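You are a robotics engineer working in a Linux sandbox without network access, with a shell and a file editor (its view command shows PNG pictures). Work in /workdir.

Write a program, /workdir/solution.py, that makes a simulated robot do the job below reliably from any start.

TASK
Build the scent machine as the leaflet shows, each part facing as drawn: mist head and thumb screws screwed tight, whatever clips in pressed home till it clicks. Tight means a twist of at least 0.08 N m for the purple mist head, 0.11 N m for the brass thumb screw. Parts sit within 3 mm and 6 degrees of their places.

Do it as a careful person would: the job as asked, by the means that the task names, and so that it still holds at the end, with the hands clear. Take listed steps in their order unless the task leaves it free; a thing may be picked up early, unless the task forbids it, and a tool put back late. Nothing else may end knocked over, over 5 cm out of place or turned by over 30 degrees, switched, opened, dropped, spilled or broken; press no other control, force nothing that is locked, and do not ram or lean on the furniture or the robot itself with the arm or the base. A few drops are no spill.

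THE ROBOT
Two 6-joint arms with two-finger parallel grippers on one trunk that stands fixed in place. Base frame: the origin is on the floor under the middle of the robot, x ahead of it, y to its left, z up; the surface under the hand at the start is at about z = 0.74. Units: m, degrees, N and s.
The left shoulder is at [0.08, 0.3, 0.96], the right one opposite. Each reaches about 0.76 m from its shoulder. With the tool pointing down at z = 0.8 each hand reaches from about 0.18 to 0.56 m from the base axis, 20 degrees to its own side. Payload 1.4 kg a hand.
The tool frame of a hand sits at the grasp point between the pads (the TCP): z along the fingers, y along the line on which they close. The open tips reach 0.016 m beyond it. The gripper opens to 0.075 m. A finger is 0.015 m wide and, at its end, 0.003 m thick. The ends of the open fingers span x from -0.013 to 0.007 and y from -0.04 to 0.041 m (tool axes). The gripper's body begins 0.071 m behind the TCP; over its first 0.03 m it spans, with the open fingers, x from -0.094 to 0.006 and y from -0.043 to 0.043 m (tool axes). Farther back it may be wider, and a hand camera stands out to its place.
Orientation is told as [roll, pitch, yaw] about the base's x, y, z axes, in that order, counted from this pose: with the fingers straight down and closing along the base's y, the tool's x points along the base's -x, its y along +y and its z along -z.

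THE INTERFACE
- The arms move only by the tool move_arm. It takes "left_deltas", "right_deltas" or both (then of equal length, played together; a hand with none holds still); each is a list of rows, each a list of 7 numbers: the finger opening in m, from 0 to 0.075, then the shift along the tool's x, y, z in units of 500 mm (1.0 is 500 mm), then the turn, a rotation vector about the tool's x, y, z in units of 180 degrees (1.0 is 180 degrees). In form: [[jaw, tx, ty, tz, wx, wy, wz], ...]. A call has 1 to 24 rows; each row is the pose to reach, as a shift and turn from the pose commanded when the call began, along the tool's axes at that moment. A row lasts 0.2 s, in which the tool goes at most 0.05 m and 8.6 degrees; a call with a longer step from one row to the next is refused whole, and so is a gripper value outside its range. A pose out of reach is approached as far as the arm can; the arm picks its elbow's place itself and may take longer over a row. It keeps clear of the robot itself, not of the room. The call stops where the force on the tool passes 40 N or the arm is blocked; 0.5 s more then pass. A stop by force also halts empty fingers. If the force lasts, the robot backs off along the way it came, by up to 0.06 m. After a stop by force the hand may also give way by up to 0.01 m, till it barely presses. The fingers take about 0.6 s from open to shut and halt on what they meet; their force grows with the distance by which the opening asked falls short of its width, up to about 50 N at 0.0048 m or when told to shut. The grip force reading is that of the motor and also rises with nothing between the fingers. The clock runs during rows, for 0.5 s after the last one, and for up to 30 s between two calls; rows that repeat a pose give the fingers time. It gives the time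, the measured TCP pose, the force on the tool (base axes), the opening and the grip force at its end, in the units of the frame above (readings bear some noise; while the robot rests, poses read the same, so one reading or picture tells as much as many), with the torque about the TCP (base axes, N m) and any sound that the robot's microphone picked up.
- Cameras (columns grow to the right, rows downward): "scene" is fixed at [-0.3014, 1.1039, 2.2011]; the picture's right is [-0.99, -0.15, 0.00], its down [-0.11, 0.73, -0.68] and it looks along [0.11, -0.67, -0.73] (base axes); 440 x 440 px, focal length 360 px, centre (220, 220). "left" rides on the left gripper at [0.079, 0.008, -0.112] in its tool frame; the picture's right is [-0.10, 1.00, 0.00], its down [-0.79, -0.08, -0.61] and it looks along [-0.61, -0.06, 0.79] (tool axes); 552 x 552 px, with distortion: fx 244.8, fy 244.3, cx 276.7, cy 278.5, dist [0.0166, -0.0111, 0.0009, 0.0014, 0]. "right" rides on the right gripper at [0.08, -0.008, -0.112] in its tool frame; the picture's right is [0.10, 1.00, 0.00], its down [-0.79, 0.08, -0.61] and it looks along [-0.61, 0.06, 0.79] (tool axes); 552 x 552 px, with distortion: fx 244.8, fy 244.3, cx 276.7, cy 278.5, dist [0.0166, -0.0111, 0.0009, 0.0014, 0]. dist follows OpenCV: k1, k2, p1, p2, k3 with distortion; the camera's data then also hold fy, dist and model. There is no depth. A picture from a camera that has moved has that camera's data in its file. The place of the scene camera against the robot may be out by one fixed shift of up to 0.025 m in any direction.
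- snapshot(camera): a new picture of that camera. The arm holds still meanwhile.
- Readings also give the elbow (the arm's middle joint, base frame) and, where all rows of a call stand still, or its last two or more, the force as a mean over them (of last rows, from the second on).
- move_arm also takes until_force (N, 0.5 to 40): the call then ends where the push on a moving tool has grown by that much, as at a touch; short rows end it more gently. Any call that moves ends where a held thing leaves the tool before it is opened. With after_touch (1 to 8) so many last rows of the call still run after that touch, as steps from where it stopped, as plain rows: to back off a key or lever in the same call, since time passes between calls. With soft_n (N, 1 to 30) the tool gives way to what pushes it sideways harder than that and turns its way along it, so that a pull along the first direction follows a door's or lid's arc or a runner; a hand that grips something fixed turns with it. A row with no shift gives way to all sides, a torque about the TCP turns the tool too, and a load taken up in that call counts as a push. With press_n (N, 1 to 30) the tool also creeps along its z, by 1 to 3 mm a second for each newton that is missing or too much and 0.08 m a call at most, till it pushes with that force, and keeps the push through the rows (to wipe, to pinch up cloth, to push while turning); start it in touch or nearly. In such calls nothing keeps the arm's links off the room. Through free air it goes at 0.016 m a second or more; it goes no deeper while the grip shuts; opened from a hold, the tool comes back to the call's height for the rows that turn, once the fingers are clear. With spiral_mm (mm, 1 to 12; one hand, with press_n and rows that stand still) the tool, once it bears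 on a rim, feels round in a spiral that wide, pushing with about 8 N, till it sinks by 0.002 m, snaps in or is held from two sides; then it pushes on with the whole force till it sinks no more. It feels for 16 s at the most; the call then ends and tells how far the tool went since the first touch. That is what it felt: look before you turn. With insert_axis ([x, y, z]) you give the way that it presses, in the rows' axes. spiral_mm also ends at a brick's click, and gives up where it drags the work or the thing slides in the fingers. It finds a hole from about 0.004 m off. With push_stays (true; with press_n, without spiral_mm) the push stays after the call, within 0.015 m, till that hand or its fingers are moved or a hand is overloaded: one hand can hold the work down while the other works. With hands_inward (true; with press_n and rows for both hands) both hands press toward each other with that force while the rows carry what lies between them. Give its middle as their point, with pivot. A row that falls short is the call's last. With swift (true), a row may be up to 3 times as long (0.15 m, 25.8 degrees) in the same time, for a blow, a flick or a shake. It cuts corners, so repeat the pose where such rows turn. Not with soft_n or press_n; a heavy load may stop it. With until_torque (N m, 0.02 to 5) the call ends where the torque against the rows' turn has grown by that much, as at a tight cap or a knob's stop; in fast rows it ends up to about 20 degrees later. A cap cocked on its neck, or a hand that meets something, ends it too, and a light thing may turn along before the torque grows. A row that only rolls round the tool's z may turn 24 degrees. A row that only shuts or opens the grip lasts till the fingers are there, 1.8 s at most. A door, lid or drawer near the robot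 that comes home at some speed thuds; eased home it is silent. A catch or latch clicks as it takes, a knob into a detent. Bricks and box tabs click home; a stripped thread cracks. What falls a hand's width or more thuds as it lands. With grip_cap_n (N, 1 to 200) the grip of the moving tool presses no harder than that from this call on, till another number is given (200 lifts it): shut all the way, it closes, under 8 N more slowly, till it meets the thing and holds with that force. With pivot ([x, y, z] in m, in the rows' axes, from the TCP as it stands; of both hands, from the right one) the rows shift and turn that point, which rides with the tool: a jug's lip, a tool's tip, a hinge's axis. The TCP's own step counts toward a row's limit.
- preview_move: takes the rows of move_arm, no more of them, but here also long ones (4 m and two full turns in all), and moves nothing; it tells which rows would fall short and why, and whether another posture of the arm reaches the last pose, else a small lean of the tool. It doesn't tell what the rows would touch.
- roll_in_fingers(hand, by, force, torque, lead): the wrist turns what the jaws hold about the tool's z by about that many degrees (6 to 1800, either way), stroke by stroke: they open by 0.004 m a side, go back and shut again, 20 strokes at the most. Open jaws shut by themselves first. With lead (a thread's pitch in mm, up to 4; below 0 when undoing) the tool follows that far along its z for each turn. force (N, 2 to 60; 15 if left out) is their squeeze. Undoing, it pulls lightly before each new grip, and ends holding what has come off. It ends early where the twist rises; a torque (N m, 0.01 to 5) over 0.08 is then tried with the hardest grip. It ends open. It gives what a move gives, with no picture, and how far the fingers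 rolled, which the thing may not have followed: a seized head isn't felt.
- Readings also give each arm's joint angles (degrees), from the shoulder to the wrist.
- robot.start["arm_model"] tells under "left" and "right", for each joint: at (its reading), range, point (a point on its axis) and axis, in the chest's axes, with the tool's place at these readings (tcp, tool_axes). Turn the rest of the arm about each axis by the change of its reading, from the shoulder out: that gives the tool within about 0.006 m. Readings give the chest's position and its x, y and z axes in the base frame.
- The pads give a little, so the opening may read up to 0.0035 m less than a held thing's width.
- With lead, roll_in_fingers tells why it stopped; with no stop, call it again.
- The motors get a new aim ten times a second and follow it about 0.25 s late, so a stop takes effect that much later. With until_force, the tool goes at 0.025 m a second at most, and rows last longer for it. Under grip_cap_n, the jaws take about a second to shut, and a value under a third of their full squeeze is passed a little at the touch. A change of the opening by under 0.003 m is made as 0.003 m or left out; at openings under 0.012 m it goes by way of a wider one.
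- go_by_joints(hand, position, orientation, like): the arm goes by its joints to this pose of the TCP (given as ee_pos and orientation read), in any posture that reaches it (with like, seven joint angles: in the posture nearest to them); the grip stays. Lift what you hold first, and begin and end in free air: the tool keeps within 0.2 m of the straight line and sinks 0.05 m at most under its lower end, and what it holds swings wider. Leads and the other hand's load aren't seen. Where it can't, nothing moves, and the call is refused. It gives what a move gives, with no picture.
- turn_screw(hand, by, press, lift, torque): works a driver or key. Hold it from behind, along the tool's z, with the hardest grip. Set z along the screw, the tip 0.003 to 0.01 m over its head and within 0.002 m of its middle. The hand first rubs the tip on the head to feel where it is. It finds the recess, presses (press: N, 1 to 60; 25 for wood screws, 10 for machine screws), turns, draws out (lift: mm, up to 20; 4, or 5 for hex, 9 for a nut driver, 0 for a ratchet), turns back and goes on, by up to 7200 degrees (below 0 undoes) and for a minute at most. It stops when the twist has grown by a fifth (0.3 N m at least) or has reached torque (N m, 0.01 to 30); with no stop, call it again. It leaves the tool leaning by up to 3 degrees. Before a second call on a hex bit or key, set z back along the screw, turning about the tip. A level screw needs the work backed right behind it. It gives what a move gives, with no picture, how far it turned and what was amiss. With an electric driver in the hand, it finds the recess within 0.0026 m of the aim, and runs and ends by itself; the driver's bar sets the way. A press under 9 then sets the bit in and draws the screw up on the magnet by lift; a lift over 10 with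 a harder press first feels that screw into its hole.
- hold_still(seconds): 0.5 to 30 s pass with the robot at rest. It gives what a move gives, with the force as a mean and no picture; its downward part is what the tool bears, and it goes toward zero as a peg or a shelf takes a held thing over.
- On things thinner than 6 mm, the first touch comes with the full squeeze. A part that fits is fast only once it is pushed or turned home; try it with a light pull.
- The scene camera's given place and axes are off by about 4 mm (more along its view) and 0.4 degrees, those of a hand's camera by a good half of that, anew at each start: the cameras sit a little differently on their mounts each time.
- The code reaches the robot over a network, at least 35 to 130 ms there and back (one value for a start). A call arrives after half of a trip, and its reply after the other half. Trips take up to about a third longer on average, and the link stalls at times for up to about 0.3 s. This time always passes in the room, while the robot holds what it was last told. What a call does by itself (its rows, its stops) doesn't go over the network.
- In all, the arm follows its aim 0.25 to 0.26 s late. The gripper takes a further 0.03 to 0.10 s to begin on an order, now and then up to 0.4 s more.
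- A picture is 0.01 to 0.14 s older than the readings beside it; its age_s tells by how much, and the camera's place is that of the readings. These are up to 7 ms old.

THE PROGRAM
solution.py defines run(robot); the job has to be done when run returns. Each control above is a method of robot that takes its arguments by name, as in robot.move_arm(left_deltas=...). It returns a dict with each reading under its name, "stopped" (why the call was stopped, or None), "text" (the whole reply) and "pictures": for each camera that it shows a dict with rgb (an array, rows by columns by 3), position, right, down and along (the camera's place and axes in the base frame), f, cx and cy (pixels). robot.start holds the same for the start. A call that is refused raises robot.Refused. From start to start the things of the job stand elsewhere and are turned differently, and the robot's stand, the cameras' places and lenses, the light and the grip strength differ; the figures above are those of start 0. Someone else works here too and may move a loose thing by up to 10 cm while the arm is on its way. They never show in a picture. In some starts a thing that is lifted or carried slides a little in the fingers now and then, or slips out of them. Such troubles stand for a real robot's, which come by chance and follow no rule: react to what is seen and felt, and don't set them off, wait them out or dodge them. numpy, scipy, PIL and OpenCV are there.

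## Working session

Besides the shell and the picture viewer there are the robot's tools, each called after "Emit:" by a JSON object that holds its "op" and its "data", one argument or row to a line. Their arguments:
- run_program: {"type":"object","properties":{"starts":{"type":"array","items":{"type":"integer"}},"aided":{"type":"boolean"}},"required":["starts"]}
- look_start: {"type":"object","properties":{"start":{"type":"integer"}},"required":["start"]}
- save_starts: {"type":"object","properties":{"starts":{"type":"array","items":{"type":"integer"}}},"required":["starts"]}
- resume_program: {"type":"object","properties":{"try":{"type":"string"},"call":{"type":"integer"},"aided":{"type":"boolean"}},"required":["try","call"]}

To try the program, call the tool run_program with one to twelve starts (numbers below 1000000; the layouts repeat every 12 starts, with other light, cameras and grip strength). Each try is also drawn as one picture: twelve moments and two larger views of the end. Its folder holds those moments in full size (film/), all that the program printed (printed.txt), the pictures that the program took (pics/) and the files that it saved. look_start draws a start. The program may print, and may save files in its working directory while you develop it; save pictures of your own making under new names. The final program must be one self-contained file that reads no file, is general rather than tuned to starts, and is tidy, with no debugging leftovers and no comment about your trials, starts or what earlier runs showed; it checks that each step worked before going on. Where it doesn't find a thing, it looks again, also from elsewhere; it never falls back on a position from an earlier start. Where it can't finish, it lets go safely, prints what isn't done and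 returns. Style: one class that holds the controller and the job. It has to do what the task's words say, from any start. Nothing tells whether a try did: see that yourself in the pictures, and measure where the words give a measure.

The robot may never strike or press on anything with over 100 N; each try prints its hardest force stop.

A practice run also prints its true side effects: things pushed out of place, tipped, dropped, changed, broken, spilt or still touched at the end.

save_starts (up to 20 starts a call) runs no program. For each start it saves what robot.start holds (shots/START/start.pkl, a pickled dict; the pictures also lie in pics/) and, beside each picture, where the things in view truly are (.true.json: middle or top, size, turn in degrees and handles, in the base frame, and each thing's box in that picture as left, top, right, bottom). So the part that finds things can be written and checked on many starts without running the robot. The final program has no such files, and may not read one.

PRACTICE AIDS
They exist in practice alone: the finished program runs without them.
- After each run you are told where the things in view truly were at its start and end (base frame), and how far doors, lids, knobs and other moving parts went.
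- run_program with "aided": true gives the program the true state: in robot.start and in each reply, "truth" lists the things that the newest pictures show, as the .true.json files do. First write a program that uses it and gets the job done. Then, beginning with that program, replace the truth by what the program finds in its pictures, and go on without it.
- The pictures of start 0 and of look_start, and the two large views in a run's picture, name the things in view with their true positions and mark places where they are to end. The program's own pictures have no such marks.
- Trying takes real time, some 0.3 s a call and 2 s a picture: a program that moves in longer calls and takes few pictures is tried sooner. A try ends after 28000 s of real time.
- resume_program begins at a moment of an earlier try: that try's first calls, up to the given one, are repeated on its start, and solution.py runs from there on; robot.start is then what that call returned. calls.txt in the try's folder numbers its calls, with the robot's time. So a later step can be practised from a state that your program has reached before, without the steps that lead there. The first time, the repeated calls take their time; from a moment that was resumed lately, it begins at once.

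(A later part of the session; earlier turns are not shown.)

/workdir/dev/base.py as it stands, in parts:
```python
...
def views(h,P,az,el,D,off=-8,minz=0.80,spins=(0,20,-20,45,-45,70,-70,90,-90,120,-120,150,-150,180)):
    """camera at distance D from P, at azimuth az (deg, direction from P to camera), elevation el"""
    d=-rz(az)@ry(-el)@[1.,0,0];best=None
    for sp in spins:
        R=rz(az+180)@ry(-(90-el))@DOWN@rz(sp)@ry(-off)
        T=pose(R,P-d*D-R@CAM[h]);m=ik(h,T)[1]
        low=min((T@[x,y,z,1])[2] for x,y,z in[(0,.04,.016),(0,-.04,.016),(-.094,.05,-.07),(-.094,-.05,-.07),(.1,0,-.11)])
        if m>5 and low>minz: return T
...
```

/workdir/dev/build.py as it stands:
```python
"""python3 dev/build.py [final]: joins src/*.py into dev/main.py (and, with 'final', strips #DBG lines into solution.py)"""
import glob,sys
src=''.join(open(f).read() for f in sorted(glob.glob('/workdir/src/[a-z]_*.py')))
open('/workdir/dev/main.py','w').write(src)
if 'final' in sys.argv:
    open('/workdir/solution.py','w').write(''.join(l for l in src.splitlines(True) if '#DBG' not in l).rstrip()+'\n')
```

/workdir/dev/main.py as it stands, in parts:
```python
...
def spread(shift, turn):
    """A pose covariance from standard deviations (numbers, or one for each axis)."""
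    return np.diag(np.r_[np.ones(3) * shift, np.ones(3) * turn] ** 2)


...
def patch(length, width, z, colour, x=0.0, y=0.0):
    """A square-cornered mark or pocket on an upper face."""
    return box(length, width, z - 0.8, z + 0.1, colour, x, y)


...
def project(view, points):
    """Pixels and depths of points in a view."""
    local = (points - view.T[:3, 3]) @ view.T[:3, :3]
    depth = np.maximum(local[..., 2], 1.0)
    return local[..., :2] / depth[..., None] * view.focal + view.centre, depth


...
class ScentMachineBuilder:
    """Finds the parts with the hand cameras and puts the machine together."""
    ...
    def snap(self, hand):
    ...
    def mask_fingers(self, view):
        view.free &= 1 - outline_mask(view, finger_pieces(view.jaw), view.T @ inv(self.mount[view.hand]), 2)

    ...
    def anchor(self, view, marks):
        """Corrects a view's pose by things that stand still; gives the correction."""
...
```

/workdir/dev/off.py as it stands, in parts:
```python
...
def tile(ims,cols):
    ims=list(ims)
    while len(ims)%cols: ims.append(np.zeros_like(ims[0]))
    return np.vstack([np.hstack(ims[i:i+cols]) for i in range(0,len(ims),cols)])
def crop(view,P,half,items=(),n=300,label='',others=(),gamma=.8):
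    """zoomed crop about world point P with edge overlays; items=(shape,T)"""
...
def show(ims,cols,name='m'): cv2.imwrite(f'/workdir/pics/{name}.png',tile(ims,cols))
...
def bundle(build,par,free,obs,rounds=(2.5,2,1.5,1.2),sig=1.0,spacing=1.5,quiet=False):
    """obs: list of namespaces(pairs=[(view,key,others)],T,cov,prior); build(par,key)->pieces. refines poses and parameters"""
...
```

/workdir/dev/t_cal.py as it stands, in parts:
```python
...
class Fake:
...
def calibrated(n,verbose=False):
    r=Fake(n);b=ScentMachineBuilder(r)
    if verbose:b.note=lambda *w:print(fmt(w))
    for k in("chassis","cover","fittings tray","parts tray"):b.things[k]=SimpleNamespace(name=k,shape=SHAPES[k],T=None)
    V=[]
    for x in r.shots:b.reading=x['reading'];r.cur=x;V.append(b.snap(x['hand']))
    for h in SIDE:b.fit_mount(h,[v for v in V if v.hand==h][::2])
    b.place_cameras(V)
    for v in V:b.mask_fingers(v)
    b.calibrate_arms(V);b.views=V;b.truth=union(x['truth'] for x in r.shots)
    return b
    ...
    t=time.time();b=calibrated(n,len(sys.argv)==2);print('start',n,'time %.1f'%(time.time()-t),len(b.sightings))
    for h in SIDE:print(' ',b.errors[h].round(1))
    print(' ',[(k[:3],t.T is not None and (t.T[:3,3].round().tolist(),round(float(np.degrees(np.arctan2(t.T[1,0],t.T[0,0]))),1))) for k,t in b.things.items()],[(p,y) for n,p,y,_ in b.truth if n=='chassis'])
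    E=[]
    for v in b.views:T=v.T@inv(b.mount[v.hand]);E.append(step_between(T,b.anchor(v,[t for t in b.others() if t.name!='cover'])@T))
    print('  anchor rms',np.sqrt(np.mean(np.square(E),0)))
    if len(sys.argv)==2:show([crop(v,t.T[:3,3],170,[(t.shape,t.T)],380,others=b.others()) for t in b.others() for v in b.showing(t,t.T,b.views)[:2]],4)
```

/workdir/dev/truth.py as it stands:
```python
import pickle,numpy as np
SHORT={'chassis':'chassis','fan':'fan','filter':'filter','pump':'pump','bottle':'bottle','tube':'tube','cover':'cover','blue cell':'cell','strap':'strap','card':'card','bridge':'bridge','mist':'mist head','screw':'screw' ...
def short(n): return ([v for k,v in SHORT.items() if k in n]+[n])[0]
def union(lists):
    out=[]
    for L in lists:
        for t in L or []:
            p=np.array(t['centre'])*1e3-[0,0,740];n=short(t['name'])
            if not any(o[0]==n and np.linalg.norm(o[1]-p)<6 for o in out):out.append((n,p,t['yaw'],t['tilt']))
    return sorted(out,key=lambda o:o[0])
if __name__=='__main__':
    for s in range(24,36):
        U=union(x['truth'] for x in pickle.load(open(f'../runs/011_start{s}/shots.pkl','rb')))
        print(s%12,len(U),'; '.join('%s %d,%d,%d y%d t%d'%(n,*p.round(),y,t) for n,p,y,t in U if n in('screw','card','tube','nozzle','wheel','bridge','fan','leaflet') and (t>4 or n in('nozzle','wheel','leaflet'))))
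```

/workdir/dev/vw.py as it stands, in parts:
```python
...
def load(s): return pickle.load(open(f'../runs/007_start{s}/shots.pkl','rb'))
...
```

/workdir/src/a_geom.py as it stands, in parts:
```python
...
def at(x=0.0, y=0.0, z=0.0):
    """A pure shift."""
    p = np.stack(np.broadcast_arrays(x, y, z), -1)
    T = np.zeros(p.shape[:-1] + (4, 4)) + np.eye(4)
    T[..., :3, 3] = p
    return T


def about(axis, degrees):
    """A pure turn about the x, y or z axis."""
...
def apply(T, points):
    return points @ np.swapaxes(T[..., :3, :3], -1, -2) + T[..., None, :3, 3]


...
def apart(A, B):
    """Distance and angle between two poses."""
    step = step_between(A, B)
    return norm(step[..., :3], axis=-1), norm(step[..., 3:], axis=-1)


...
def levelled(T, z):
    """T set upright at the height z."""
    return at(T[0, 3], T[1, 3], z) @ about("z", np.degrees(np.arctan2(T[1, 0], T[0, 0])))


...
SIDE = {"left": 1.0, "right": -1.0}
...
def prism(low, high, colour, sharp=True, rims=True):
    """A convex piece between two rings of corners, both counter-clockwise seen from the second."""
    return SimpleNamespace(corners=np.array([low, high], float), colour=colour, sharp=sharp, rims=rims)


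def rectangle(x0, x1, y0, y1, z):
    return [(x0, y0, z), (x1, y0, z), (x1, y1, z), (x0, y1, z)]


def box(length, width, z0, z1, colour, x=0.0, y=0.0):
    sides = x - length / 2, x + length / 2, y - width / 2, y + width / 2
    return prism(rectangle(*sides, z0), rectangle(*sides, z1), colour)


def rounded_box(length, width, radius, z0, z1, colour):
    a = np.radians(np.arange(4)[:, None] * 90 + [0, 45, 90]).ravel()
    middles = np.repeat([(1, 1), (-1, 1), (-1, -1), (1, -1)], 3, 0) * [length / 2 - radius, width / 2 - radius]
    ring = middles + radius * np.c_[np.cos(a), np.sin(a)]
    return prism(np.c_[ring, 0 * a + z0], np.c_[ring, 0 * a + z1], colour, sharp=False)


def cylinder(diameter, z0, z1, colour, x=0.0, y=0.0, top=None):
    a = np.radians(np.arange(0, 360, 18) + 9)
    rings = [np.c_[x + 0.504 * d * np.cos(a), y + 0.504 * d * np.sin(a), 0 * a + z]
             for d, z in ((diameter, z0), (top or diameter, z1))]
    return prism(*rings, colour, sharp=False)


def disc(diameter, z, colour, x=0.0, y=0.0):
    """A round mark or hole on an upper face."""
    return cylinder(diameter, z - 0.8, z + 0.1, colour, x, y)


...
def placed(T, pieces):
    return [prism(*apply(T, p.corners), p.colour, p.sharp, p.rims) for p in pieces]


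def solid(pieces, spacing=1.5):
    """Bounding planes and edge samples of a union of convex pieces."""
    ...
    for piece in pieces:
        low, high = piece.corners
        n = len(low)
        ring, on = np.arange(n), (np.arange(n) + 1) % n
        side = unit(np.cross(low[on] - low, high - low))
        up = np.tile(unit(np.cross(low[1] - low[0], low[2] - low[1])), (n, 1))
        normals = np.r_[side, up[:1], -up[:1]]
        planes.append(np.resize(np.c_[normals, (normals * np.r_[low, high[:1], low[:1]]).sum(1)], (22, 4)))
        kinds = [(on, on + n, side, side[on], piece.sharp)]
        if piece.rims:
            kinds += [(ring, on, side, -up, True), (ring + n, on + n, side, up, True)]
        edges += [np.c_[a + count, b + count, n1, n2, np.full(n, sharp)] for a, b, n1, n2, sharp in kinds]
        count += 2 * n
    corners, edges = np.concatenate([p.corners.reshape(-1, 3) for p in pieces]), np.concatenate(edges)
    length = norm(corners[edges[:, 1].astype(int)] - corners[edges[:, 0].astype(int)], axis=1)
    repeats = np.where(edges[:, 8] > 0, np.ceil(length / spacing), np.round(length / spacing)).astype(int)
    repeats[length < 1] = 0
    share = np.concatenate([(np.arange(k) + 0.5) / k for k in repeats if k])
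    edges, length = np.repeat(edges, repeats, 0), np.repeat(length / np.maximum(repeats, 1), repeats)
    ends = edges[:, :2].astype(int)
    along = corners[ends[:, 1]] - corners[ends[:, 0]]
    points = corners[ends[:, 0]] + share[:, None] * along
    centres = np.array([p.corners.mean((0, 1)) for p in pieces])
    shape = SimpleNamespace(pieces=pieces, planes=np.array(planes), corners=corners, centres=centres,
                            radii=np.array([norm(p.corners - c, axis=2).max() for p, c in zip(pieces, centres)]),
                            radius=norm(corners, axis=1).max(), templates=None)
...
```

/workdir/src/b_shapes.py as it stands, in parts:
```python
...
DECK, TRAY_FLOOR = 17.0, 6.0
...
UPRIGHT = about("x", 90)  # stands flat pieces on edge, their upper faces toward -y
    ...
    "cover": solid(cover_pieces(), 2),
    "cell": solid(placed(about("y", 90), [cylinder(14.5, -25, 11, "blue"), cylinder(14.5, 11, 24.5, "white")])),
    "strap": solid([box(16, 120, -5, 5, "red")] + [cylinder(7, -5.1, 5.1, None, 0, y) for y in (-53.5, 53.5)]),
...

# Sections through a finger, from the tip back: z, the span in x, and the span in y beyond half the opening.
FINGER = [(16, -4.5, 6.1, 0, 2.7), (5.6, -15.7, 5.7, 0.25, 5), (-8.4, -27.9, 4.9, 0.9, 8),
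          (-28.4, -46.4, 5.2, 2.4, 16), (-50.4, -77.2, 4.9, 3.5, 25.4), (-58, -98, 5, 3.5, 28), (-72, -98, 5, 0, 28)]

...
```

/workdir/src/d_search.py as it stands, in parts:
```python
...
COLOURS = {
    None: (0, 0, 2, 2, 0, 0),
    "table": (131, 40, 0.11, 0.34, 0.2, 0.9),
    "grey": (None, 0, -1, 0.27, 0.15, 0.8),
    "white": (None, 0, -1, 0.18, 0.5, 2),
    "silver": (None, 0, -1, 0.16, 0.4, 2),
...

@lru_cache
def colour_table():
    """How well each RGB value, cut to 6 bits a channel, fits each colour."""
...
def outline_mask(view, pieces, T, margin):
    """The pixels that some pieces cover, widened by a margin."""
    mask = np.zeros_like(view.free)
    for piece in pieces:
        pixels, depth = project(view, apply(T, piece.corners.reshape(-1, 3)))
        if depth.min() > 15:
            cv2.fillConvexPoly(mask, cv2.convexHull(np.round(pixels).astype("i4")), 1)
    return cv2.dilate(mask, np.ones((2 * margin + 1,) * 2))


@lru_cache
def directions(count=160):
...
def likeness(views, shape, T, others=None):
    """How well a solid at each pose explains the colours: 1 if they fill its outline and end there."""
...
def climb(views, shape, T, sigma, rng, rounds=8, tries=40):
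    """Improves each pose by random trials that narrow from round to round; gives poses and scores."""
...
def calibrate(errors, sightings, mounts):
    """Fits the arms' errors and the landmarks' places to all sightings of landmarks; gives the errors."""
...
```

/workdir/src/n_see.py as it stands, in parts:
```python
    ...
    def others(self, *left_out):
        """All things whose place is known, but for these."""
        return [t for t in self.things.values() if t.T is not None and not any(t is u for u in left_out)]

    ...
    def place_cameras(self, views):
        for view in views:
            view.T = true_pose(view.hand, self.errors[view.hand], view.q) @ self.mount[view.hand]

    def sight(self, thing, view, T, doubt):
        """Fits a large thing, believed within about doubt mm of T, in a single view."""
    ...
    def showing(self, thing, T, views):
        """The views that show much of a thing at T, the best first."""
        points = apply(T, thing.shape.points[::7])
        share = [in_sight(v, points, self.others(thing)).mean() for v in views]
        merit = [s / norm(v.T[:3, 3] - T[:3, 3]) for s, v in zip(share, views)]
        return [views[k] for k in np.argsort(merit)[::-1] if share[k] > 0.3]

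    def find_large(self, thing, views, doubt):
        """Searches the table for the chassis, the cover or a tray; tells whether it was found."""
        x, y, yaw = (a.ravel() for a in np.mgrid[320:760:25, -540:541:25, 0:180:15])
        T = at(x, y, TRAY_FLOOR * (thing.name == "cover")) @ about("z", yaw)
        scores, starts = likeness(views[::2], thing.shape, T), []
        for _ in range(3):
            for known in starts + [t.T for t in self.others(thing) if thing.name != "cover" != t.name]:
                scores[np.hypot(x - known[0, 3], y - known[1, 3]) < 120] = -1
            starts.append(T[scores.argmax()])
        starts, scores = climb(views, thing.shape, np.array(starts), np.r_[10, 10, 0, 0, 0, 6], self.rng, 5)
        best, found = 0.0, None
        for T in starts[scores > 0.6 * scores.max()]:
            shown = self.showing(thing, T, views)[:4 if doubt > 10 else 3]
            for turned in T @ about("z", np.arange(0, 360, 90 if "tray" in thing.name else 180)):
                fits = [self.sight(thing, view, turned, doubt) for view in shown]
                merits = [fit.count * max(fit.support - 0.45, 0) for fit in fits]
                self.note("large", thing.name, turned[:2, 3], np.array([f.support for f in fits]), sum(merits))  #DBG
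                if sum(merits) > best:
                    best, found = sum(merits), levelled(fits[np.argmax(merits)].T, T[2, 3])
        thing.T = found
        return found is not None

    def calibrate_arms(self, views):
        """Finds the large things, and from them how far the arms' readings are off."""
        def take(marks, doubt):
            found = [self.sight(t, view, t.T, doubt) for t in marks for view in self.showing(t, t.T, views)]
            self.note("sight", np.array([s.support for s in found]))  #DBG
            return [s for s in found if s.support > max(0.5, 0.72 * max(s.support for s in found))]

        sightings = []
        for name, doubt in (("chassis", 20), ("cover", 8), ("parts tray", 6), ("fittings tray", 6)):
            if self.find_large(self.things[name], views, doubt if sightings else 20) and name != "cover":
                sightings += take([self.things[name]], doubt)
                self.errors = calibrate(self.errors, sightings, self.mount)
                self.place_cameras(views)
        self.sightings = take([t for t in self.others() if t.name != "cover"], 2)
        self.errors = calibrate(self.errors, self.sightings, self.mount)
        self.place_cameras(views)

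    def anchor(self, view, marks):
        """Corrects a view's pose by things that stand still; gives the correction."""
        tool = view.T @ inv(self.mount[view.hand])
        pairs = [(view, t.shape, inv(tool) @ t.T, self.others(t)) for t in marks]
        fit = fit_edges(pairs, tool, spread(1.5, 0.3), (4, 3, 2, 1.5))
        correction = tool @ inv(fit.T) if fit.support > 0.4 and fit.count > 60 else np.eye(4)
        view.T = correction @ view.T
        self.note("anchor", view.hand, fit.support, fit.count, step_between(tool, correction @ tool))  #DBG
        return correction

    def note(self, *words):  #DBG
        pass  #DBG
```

View /workdir/pics/m.png

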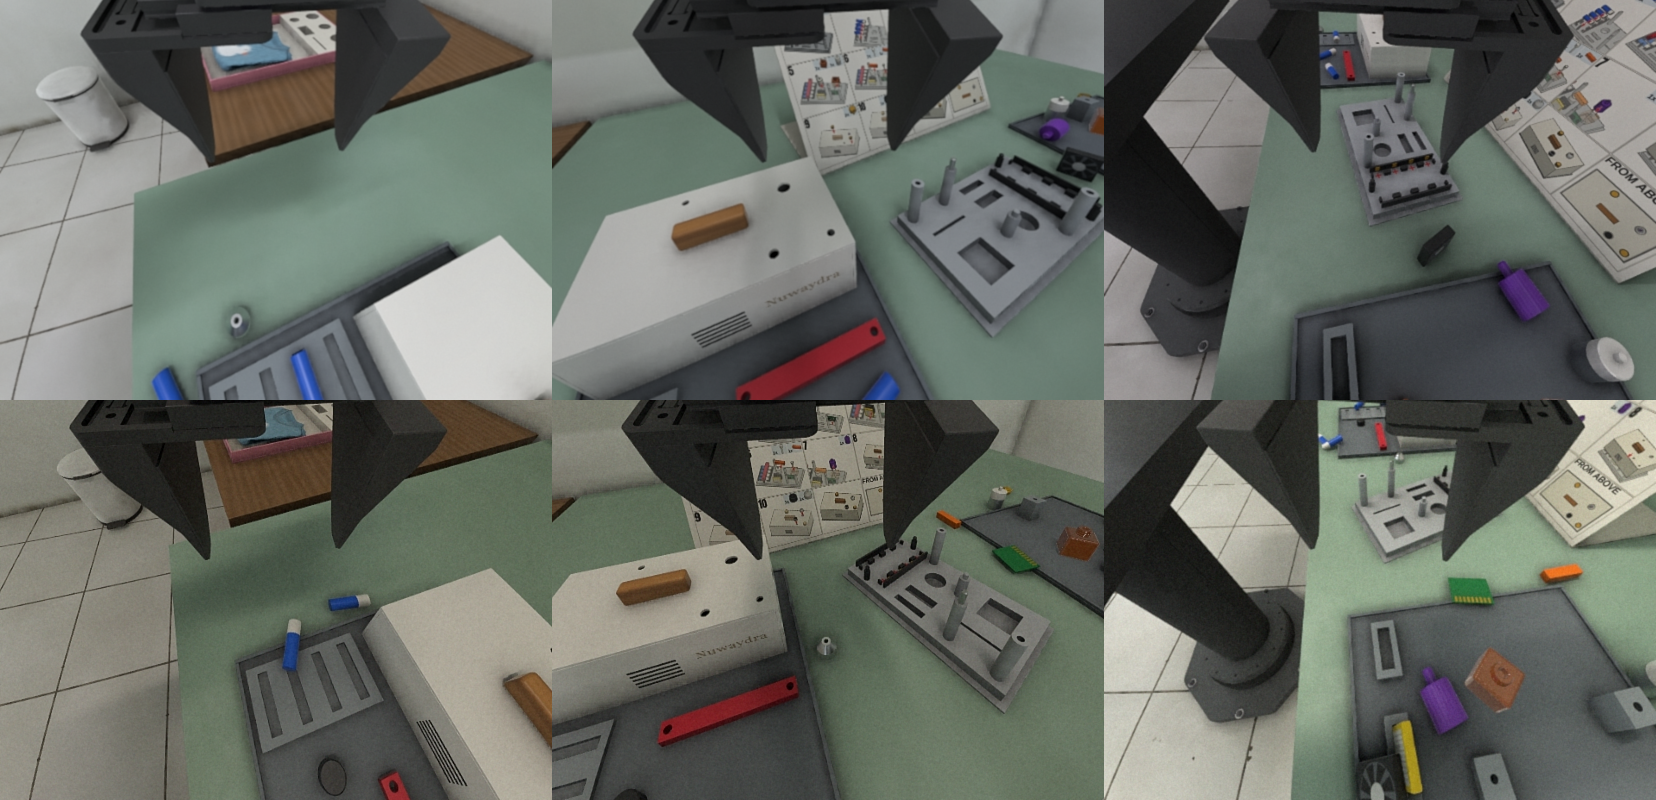

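```bash
cd /workdir; export OMP_NUM_THREADS=1; python3 - <<'E'
import re
p='src/a_geom.py';s=open(p).read()
s=s.replace("""    repeats = np.where(edges[:, 8] > 0, np.ceil(length / spacing), np.round(length / spacing)).astype(int)
    repeats[length < 1] = 0
""","""    repeats = np.ceil(length / spacing).astype(int) * (length > 1 - 0.4 * edges[:, 9])
""")
s=s.replace("""        kinds = [(on, on + n, side, side[on], piece.sharp)]
        if piece.rims:
            kinds += [(ring, on, side, -up, True), (ring + n, on + n, side, up, True)]
        edges += [np.c_[a + count, b + count, n1, n2, np.full(n, sharp)] for a, b, n1, n2, sharp in kinds]
""","""        kinds = [(on, on + n, side, side[on], (piece.sharp, False))]
        if piece.rims:
            kinds += [(ring, on, side, -up, (True, True)), (ring + n, on + n, side, up, (True, True))]
        edges += [np.c_[a + count, b + count, n1, n2, np.tile(flags, (n, 1))] for a, b, n1, n2, flags in kinds]
""")
open(p,'w').write(s)
p='src/b_shapes.py';s=open(p).read()
a=s.index('    "cell": solid');b=s.index('}\n\n# Sections')
s=s[:a]+'''    "leaflet": solid([prism(rectangle(-210, 210, -96.5, -93, 0), rectangle(-210, 210, 38, 41.5, 265), "white")], 4),
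    "cell": solid(placed(about("y", 90), [cylinder(14.5, -25, 9, "blue"), cylinder(14.5, 9, 24.2, "white")])),
    "strap": solid([box(16, 120, -5, 5, "red")] + [cylinder(6.4, -5.1, 5.1, None, 0, y) for y in (-53.5, 53.5)]),
    "card": solid(placed(UPRIGHT, [box(50, 38, -1.2, 1.2, "green"), box(16, 12, 1.2, 9, "black", -10, 2),
                                   box(10, 10, 1.2, 6, "black", 12, 6)]
                         + [box(2.7, 7.5, -1.3, 1.3, "gold", x, -15) for x in range(-20, 21, 5)])),
    "filter": solid([box(40, 8, -20, 20, "yellow"), box(33, 8.2, -16.5, 16.5, "white")]),
    "fan": solid(placed(UPRIGHT, [box(40, 40, -6, 6, "black"), cylinder(14, -6.1, 6.1, "grey")])),
    "bottle": solid([rounded_box(36, 36, 2, -23, 13, "brown"), cylinder(17.5, 13, 23, "brown"), disc(8.5, 23, "brown")]),
    "pump": solid([cylinder(27, -25, 0, "grey"), cylinder(27, 0, 17, "white"), cylinder(6, 17, 25, "white")]),
    "tube": solid([cylinder(5.6, -23.5, 15, "white"), cylinder(14, 15, 23.5, "white")]),
    "bridge": solid([box(50, 14, -7, 7, "orange")]),
    "mist head": solid([cylinder(30, -24, 12, "purple"), cylinder(10, 12, 24, "purple")]),
    "screw": solid([cylinder(4.8, -12, 1, "brass"), cylinder(20, 1, 12, "brass")]),
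    "wheel": solid([cylinder(22, -7, 7, "black")]),
    "nozzle": solid([cylinder(22, -9.5, 1.5, None), cylinder(22, 1.5, 9.5, "silver", top=10), disc(5, 9.5, "black")]),
'''+s[b:]
open(p,'w').write(s)
p='src/d_search.py';s=open(p).read()
s=s.replace('''@lru_cache
def directions''','''def without(view, things, colours=COLOURS):
    """A copy of a view in which the pieces of these things that have these colours are blotted out."""
    free = view.free.copy()
    for thing in things:
        free[outline_mask(view, [p for p in thing.shape.pieces if p.colour in colours], thing.T, 2) > 0] = 0
    return SimpleNamespace(**dict(vars(view), free=free))


@lru_cache
def directions''')
s=s.replace('''    for piece in pieces:
        pixels, depth = project(view, apply(T, piece.corners.reshape(-1, 3)))
        if depth.min() > 15:
            cv2.fillConvexPoly(mask, cv2.convexHull(np.round(pixels).astype("i4")), 1)
''','''    for piece in pieces:
        corners = piece.corners.reshape(-1, 3)
        pixels, depth = project(view, apply(T, corners))
        if depth.min() < 15 < depth.max():
            pixels, depth = project(view, apply(T, np.linspace(corners[:, None], corners, 20).reshape(-1, 3)))
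        if depth.max() > 15:
            cv2.fillConvexPoly(mask, cv2.convexHull(np.round(pixels[depth > 15]).astype("i4")), 1)
''')
open(p,'w').write(s)
p='src/n_see.py';s=open(p).read()
a=s.index('    def find_large');b=s.index('    def anchor')
s=s[:a]+'''    def find_large(self, thing, views, doubt):
        """Searches the table for the chassis, the cover, the leaflet or a tray; tells whether it was found."""
        far = 250 * (thing.name == "leaflet")
        x, y, yaw = (a.ravel() for a in np.mgrid[320:760:25, -540:541:25, 0:360 if far else 180:15])
        T = at(x + far, y, TRAY_FLOOR * (thing.name == "cover")) @ about("z", yaw)
        rest = [without(view, self.others(thing)) for view in views]
        scores, starts = likeness(rest[::2], thing.shape, T), []
        for _ in range(3):
            starts.append(T[scores.argmax()])
            scores[apart(T, starts[-1])[0] < 120] = -1
        starts, scores = climb(rest, thing.shape, np.array(starts), np.r_[14, 14, 0, 0, 0, 7], self.rng, 6)
        turns = about("z", [0] if far else np.arange(0, 360, 90 if "tray" in thing.name else 180))
        best, thing.T = 0.0, None

        def try_out(poses, doubt):
            nonlocal best
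            shown = self.showing(thing, poses[0], views)[:4]
            for T in poses:
                fits = [self.sight(thing, view, T, doubt) for view in shown]
                merits = [fit.count * max(fit.support - 0.45, 0) for fit in fits]
                self.note("large", thing.name, T[:2, 3], np.array([f.support for f in fits]), sum(merits))  #DBG
                if sum(merits) > best:
                    best, thing.T = sum(merits), levelled(fits[np.argmax(merits)].T, T[2, 3])

        for start in starts[scores > 0.7 * scores.max()]:
            try_out(start @ turns, doubt)
        if thing.T is not None:
            try_out(thing.T @ turns, doubt / 2)
        return thing.T is not None

    def calibrate_arms(self, views):
        """Finds the large things, and from them how far the arms' readings are off."""
        def take(marks, doubt):
            found = [self.sight(t, view, t.T, doubt) for t in marks for view in self.showing(t, t.T, views)]
            self.note("sight", np.array([s.support for s in found]))  #DBG
            return [s for s in found if s.support > max(0.5, 0.72 * max(s.support for s in found))]

        sightings = []
        for name, doubt in (("chassis", 20), ("cover", 8), ("fittings tray", 6), ("parts tray", 6), ("leaflet", 6)):
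            if self.find_large(self.things[name], views, doubt if sightings else 20) and name in LANDMARKS:
                sightings += take([self.things[name]], doubt)
                self.errors = calibrate(self.errors, sightings, self.mount)
                self.place_cameras(views)
        self.sightings = take([t for t in self.others() if t.name in LANDMARKS], 2)
        self.errors = calibrate(self.errors, self.sightings, self.mount)
        self.place_cameras(views)

'''+s[b:]
open(p,'w').write(s)
p='src/b_shapes.py';s=open(p).read()
s=s.replace('\n# Sections through','LANDMARKS = ("chassis", "parts tray", "fittings tray")\n\n# Sections through')
open(p,'w').write(s)
p='dev/t_cal.py';s=open(p).read()
s=s.replace('"fittings tray","parts tray"):','"fittings tray","parts tray","leaflet"):').replace("t.name!='cover'","t.name in LANDMARKS").replace("    for h in SIDE:print(' ',b.errors[h].round(1))\n","")
s=s.replace("  anchor rms',np.sqrt(np.mean(np.square(E),0)))","  anchor rms',np.sqrt(np.mean(np.square(E),0)))\n    pickle.dump((b.errors,b.mount,{k:t.T for k,t in b.things.items()}),open(f'/workdir/dev/cal{n}.pkl','wb'))")
open(p,'w').write(s)
E
cd dev; python3 build.py; (python3 t_cal.py 24 25 26 27 28 29 > /tmp/a & python3 t_cal.py 30 31 32 33 34 35 >/tmp/b; wait); cat /tmp/a /tmp/b | sed 's/array//g;s/\.0\b//g'
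```

```text
start 24 time 21.5 24
  [('cha', ([515, -113, 0], 97.8)), ('cov', ([573, 196, 6], -89.1)), ('fit', ([524, -439, 0], -89.1)), ('par', ([502, 194, 0], -89.1)), ('lea', ([798, -118, 0], -83.6))] [(([ 510., -123.,   44.]), 97)]
  anchor rms [0.73 0.9  1.06 0.3  0.16 0.43]
start 25 time 16.2 20
  [('cha', ([575, -82, 0], 42.7)), ('cov', ([626, 231, 6], -90.8)), ('fit', ([551, -379, 0], -90.5)), ('par', ([558, 231, 0], -90.7)), ('lea', ([867, -46, 0], -96))] [(([575., -77.,  44.]), 43)]
  anchor rms [0.48 1.06 0.63 0.22 0.19 0.12]
start 26 time 19.3 25
  [('cha', ([599, 11, 0], -174.5)), ('cov', ([637, 330, 6], -90.7)), ('fit', ([564, -279, 0], -90.3)), ('par', ([565, 331, 0], -90.8)), ('lea', ([893, -35, 0], -78.8))] [(([586.,  16.,  44.]), -174)]
  anchor rms [1.08 1.34 1.4  0.34 0.25 0.2 ]
start 27 time 18 18
  [('cha', ([545, -87, 0], 162.8)), ('cov', ([569, 202, 6], -88)), ('fit', ([515, -394, 0], -86.7)), ('par', ([495, 201, 0], -88.1)), ('lea', ([821, -161, 0], -80.8))] [(([ 537., -105.,   44.]), 160)]
  anchor rms [0.82 1.17 1.4  0.32 0.2  0.17]
start 28 time 20.1 18
  [('cha', ([549, -81, 0], -162.5)), ('cov', ([616, 229, 6], -92.9)), ('fit', ([540, -381, 0], -90.3)), ('par', ([517, 235, 0], -92.6)), ('lea', ([835, 40, 0], -90.1))] [(([559., -75.,  44.]), -162)]
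  anchor rms [1.39 0.97 1.21 0.33 0.2  0.13]
start 29 time 19.7 24
  [('cha', ([599, -103, 0], -118.2)), ('cov', ([611, 193, 6], -89.1)), ('fit', ([539, -420, 0], -89.5)), ('par', ([543, 191, 0], -89.3)), ('lea', ([671, -44, 0], 94.5))] [(([ 604., -113.,   44.]), -119)]
  anchor rms [0.69 0.79 0.72 0.23 0.21 0.18]
start 30 time 21.3 27
  [('cha', ([525, 65, 0], 173.2)), ('cov', ([633, 373, 6], -91.6)), ('fit', ([548, -236, 0], -91.5)), ('par', ([564, 374, 0], -91.7)), ('lea', ([893, 10, 0], -73.1))] [(([520.,  75.,  44.]), 175)]
  anchor rms [0.69 0.78 1.02 0.28 0.21 0.19]
start 31 time 16.3 21
  [('cha', ([537, -6, 0], -30.7)), ('cov', ([626, 287, 6], -90.7)), ('fit', ([582, -340, 0], -88.1)), ('par', ([551, 291, 0], 179.4)), ('lea', ([851, 25, 0], -91.5))] [(([536.,  -5.,  44.]), -30)]
  anchor rms [1.33 2.17 2.67 0.27 0.15 0.13]
start 32 time 16.3 21
  [('cha', ([501, 62, 0], -91.7)), ('cov', ([614, 359, 6], -88.4)), ('fit', ([574, -285, 0], -89.1)), ('par', ([541, 356, 0], -88.4)), ('lea', ([873, -41, 0], -102.2))] [(([506.,  51.,  44.]), -93)]
  anchor rms [1.04 1.47 1.16 0.35 0.29 0.24]
start 33 time 20.3 19
  [('cha', ([525, -72, 0], 109.1)), ('cov', ([617, 237, 6], -90.2)), ('fit', ([545, -376, 0], -90)), ('par', ([504, 235, 0], -90.5)), ('lea', ([890, 8, 0], -90.6))] [(([532., -69.,  44.]), 109)]
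  anchor rms [0.91 0.94 0.88 0.37 0.19 0.15]
start 34 time 19.1 20
  [('cha', ([572, -56, 0], -6.7)), ('cov', ([585, 236, 6], -90.6)), ('fit', ([510, -375, 0], -90.2)), ('par', ([511, 235, 0], -90.4)), ('lea', ([850, -93, 0], -103.2))] [(([566., -55.,  44.]), -6)]
  anchor rms [0.77 0.86 1.03 0.3  0.26 0.16]
start 35 time 17.1 19
  [('cha', ([585, 72, 0], -116.8)), ('cov', ([622, 382, 6], -90.7)), ('fit', ([548, -227, 0], -90.4)), ('par', ([551, 395, 0], 179.3)), ('lea', ([865, 52, 0], -105.4))] [(([587.,  73.,  44.]), -116)]
  anchor rms [2.27 0.76 1.29 0.22 0.23 0.26]
```

```bash
cd /workdir/dev; export OMP_NUM_THREADS=1; cat >> t_cal.py <<'E'
def loaded(n):
    r=Fake(n);b=ScentMachineBuilder(r);b.errors,b.mount,P=pickle.load(open(f'/workdir/dev/cal{n}.pkl','rb'))
    for k in P:b.things[k]=SimpleNamespace(name=k,shape=SHAPES[k],T=P[k])
    b.views=[]
    for x in r.shots:b.reading=x['reading'];r.cur=x;b.views.append(b.snap(x['hand']));b.mask_fingers(b.views[-1])
    b.truth=union(x['truth'] for x in r.shots)
    return b
E
python3 - <<'E'
from t_cal import *
ims=[]
for n in (28,31,33,35):
    b=loaded(n);t=b.things['parts tray'];ims+=[crop(v,t.T[:3,3],200,[(t.shape,t.T)],380,others=b.others(),label=str(n)) for v in [b.views[k] for k in(1,3,6)]]
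    t=b.things['leaflet'];ims+=[crop(v,t.T[:3,3]+[-40,0,100],300,[(t.shape,t.T)],380,others=b.others()) for v in [b.views[13]]]
show(ims,4)
E
```

```text
(no output)
```

View /workdir/pics/m.png

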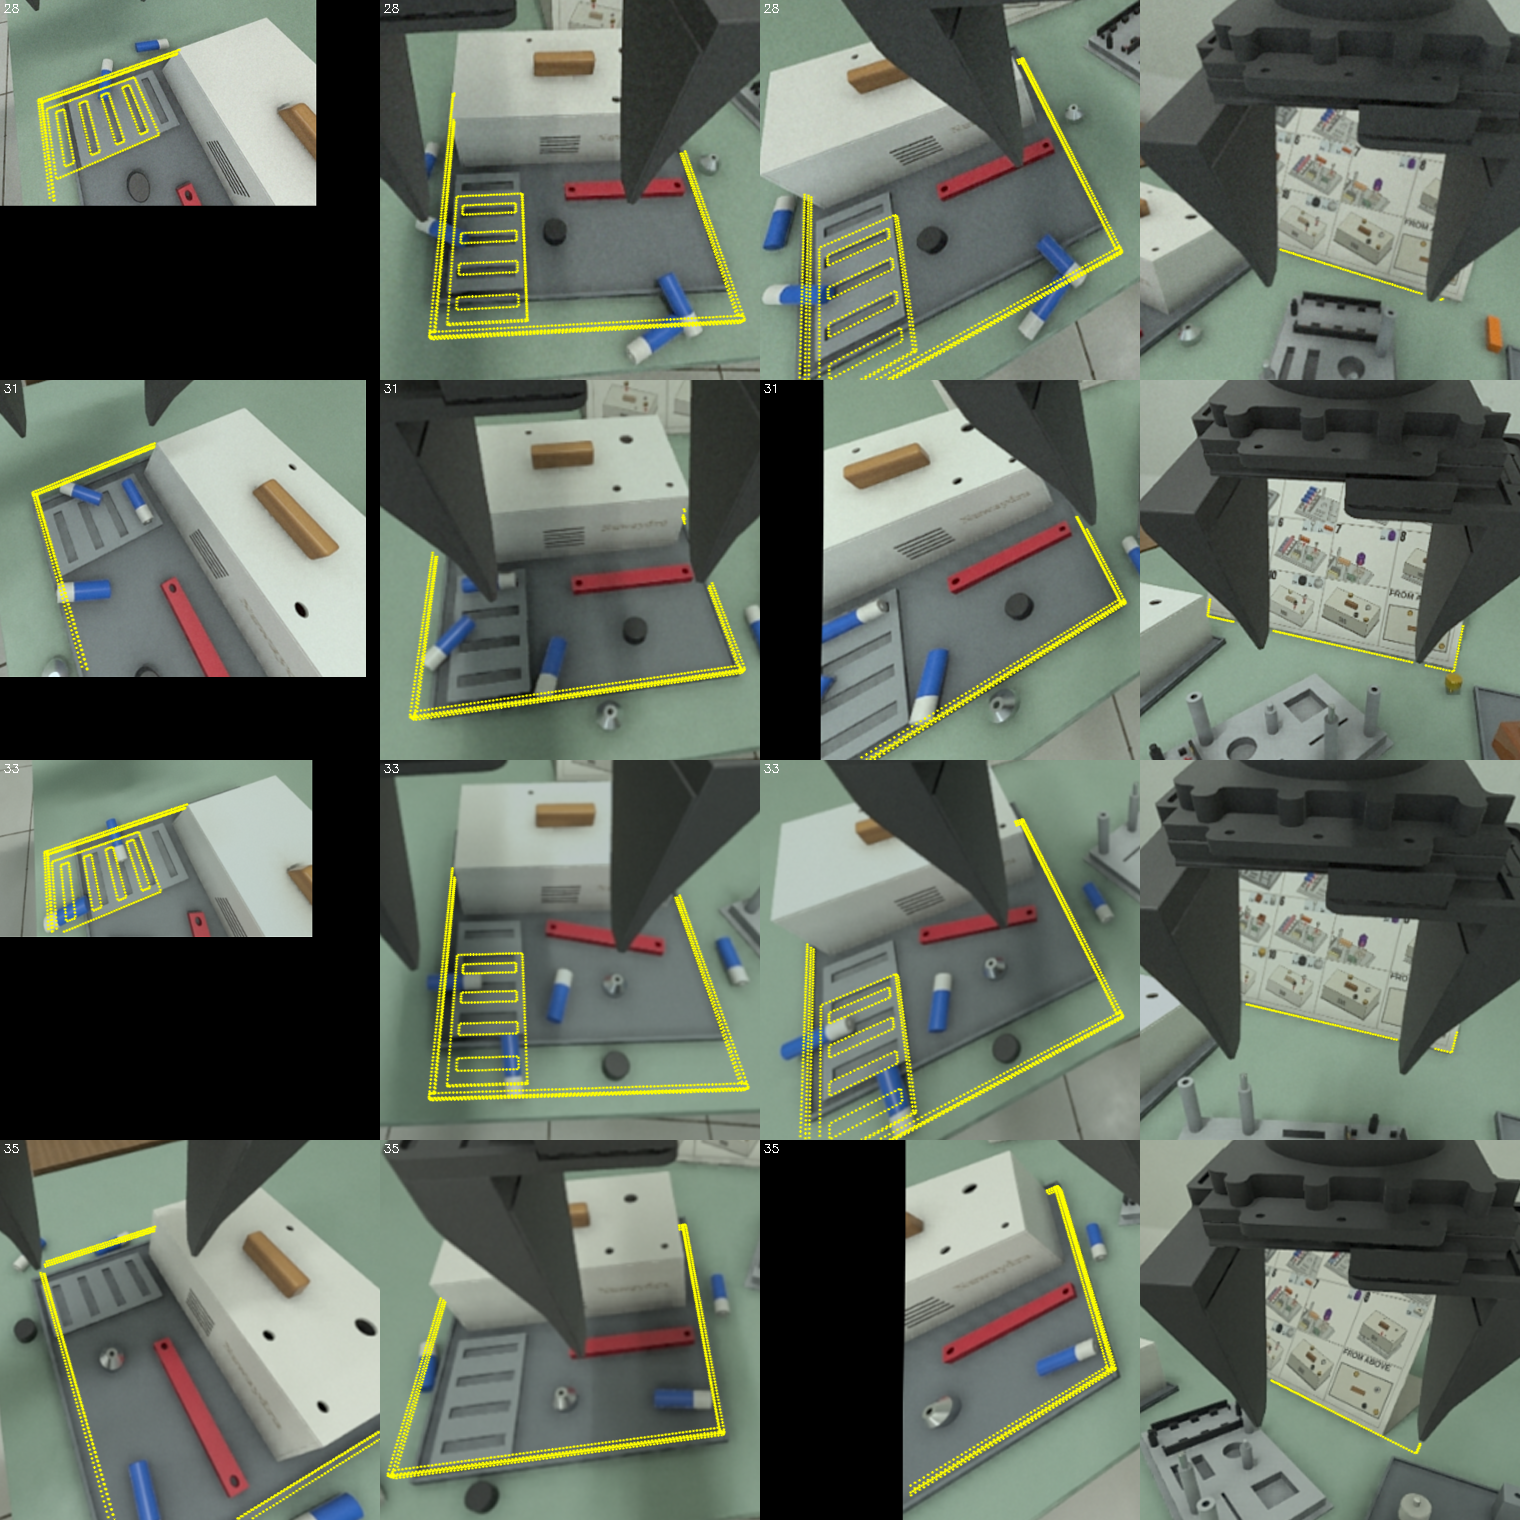

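```bash
cd /workdir; export OMP_NUM_THREADS=1; python3 - <<'E'
p='src/n_see.py';s=open(p).read()
s=s.replace('''        far = 250 * (thing.name == "leaflet")
        x, y, yaw = (a.ravel() for a in np.mgrid[320:760:25, -540:541:25, 0:360 if far else 180:15])
        T = at(x + far, y, TRAY_FLOOR * (thing.name == "cover")) @ about("z", yaw)
''','''        x, y, yaw = (a.ravel() for a in np.mgrid[320:760:25, -540:541:25, -180:0:15])
        T = at(x + 350 * (thing.name == "leaflet"), y, TRAY_FLOOR * (thing.name == "cover")) @ about("z", yaw)
''')
s=s.replace('''        turns = about("z", [0] if far else np.arange(0, 360, 90 if "tray" in thing.name else 180))
''','''        turns = about("z", np.arange(0, 360, 90 if "tray" in thing.name else 360 if thing.name == "leaflet" else 180))
''')
s=s.replace('''        if thing.T is not None:
            try_out(thing.T @ turns, doubt / 2)
''','''        if thing.name == "parts tray" and self.things["cover"].T is not None:
            try_out([levelled(self.things["cover"].T @ COVER_TO_TRAY, 0)], doubt)
        if thing.T is not None:
            try_out(thing.T @ turns, doubt / 2)
''')
open(p,'w').write(s)
p='src/b_shapes.py';s=open(p).read()
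s=s.replace('LANDMARKS =','COVER_TO_TRAY = at(y=-69)  # the kit comes with the cover on the back half of the parts tray\nLANDMARKS =')
open(p,'w').write(s)
E
cd dev; python3 build.py; (python3 t_cal.py 24 25 26 27 28 29 > /tmp/a & python3 t_cal.py 30 31 32 33 34 35 >/tmp/b; wait); cat /tmp/a /tmp/b | sed 's/array//g;s/\.0\b//g' | grep -v ^start | sed "s/.*'cov'/cov/;s/\] \[.*//" | paste - -
```

```text
cov, ([573, 195, 6], -89.1)), ('fit', ([524, -439, 0], -89.1)), ('par', ([502, 194, 0], -89.1)), ('lea', ([798, -118, 0], -83.4))	  anchor rms [0.72 0.9  1.05 0.29 0.15 0.43]
cov, ([626, 231, 6], -90.8)), ('fit', ([550, -380, 0], -90.7)), ('par', ([558, 230, 0], -90.8)), ('lea', ([874, -41, 0], -94.9))	  anchor rms [0.65 0.95 0.59 0.23 0.2  0.13]
cov, ([616, 334, 6], -85.6)), ('fit', ([563, -279, 0], -90.3)), ('par', ([562, 321, 0], -90.6)), ('lea', ([893, -32, 0], -78.8))	  anchor rms [1.16 1.49 1.66 0.37 0.3  0.18]
cov, ([569, 202, 6], -88)), ('fit', ([514, -395, 0], -86.7)), ('par', ([494, 201, 0], -88.1)), ('lea', ([821, -161, 0], -80.4))	  anchor rms [1.1  1.05 1.39 0.3  0.23 0.19]
cov, ([616, 230, 6], -92.8)), ('fit', ([540, -381, 0], -90.3)), ('par', ([545, 235, 0], -92.6)), ('lea', False)	  anchor rms [0.79 1.25 0.98 0.37 0.21 0.14]
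cov, ([612, 192, 6], -89.4)), ('fit', ([539, -420, 0], -89.4)), ('par', ([543, 191, 0], -89.3)), ('lea', ([828, -69, 0], -88.1))	  anchor rms [0.67 0.82 0.69 0.24 0.2  0.18]
cov, ([633, 373, 6], -91.6)), ('fit', ([548, -236, 0], -91.5)), ('par', ([564, 374, 0], -91.7)), ('lea', ([894, 10, 0], -73.1))	  anchor rms [0.7  0.77 1.02 0.28 0.21 0.19]
cov, ([626, 287, 6], -90.7)), ('fit', ([582, -336, 0], -87.8)), ('par', ([554, 285, 0], -90.4)), ('lea', ([845, 32, 0], -90.9))	  anchor rms [0.81 1.09 1.23 0.23 0.27 0.26]
cov, ([614, 359, 6], -88.4)), ('fit', ([574, -285, 0], -89.2)), ('par', ([541, 355, 0], -88.4)), ('lea', ([875, -40, 0], -101.9))	  anchor rms [0.98 1.49 1.42 0.36 0.3  0.23]
cov, ([617, 237, 6], -90.2)), ('fit', ([544, -375, 0], -89.9)), ('par', ([542, 233, 0], -90.3)), ('lea', ([890, 13, 0], -90.4))	  anchor rms [0.94 1.12 1.22 0.39 0.21 0.2 ]
cov, ([585, 236, 6], -90.6)), ('fit', ([510, -375, 0], -90.2)), ('par', ([511, 236, 0], -90.4)), ('lea', ([850, -92, 0], -103.2))	  anchor rms [0.78 0.92 1.05 0.31 0.26 0.15]
cov, ([622, 382, 6], -90.7)), ('fit', ([548, -226, 0], -90.3)), ('par', ([548, 381, 0], -90.7)), ('lea', ([877, 100, 0], -104.6))	  anchor rms [1.06 1.26 1.63 0.24 0.2  0.32]
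```

```bash
cd /workdir/dev; export OMP_NUM_THREADS=1; cat > fitcover.py <<'E'
from t_cal import *
def build(p,_):
    P=[box(224,p['W'],0,p['H'],'white'),box(p['hl'],p['hw'],p['H'],p['ht'],None,p['hx'],p['hy'])]
    P+=[disc(p['d1'],p['H'],None,-32,48),disc(p['d1'],p['H'],None,98,-48),disc(p['d2'],p['H'],None,p['x2'],p['y2']),disc(p['d3'],p['H'],None,p['x3'],p['y3'])]
    P+=placed(at(y=-p['W']/2)@UPRIGHT,[patch(p['vl'],p['vh'],0,None,p['vx'],p['vz']+p['vp']*k) for k in range(-2,3)])
    return P
par=dict(W=129,H=77,hl=60,hw=15,ht=95,hx=0,hy=-3,d1=6,d2=8,x2=47,y2=-47,d3=12,x3=70,y3=25,vl=40,vh=2,vx=-6,vz=32,vp=5)
obs=[]
for n in (24,25,27,29,30,31,34,35):
    b=loaded(n);t=b.things['cover']
    for v in b.views:b.anchor(v,[t for t in b.others() if t.name in LANDMARKS])
    for v in b.showing(t,t.T,b.views)[:6]:obs.append(SimpleNamespace(pairs=[(v,0,[])],T=t.T.copy(),cov=spread(3,.6),prior=t.T))
bundle(build,par,[k for k in par],obs,(5,4,3,3,2,2,1.5,1.2),sig=.1,spacing=1.5)
S=solid(build(par,0));show([crop(o.pairs[0][0],o.T[:3,3]+[0,0,50],120,[(S,o.T)],500) for o in obs[:18:3]],3)
E
python3 fitcover.py
```

```text
W=128.73(0.05) H=75.62(0.05) hl=58.67(0.06) hw=14.54(0.05) ht=94.63(0.07) hx=-1.99(0.04) hy=-5.02(0.04) d1=4.15(0.16) d2=8.08(0.07) x2=44.99(0.06) y2=-46.97(0.06) d3=13.05(0.11) x3=68.03(0.07) y3=24.13(0.08) vl=40.07(0.11) vh=1.59(0.04) vx=-8.03(0.06) vz=34.77(0.04) vp=4.62(0.01) | med res 0.14
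```

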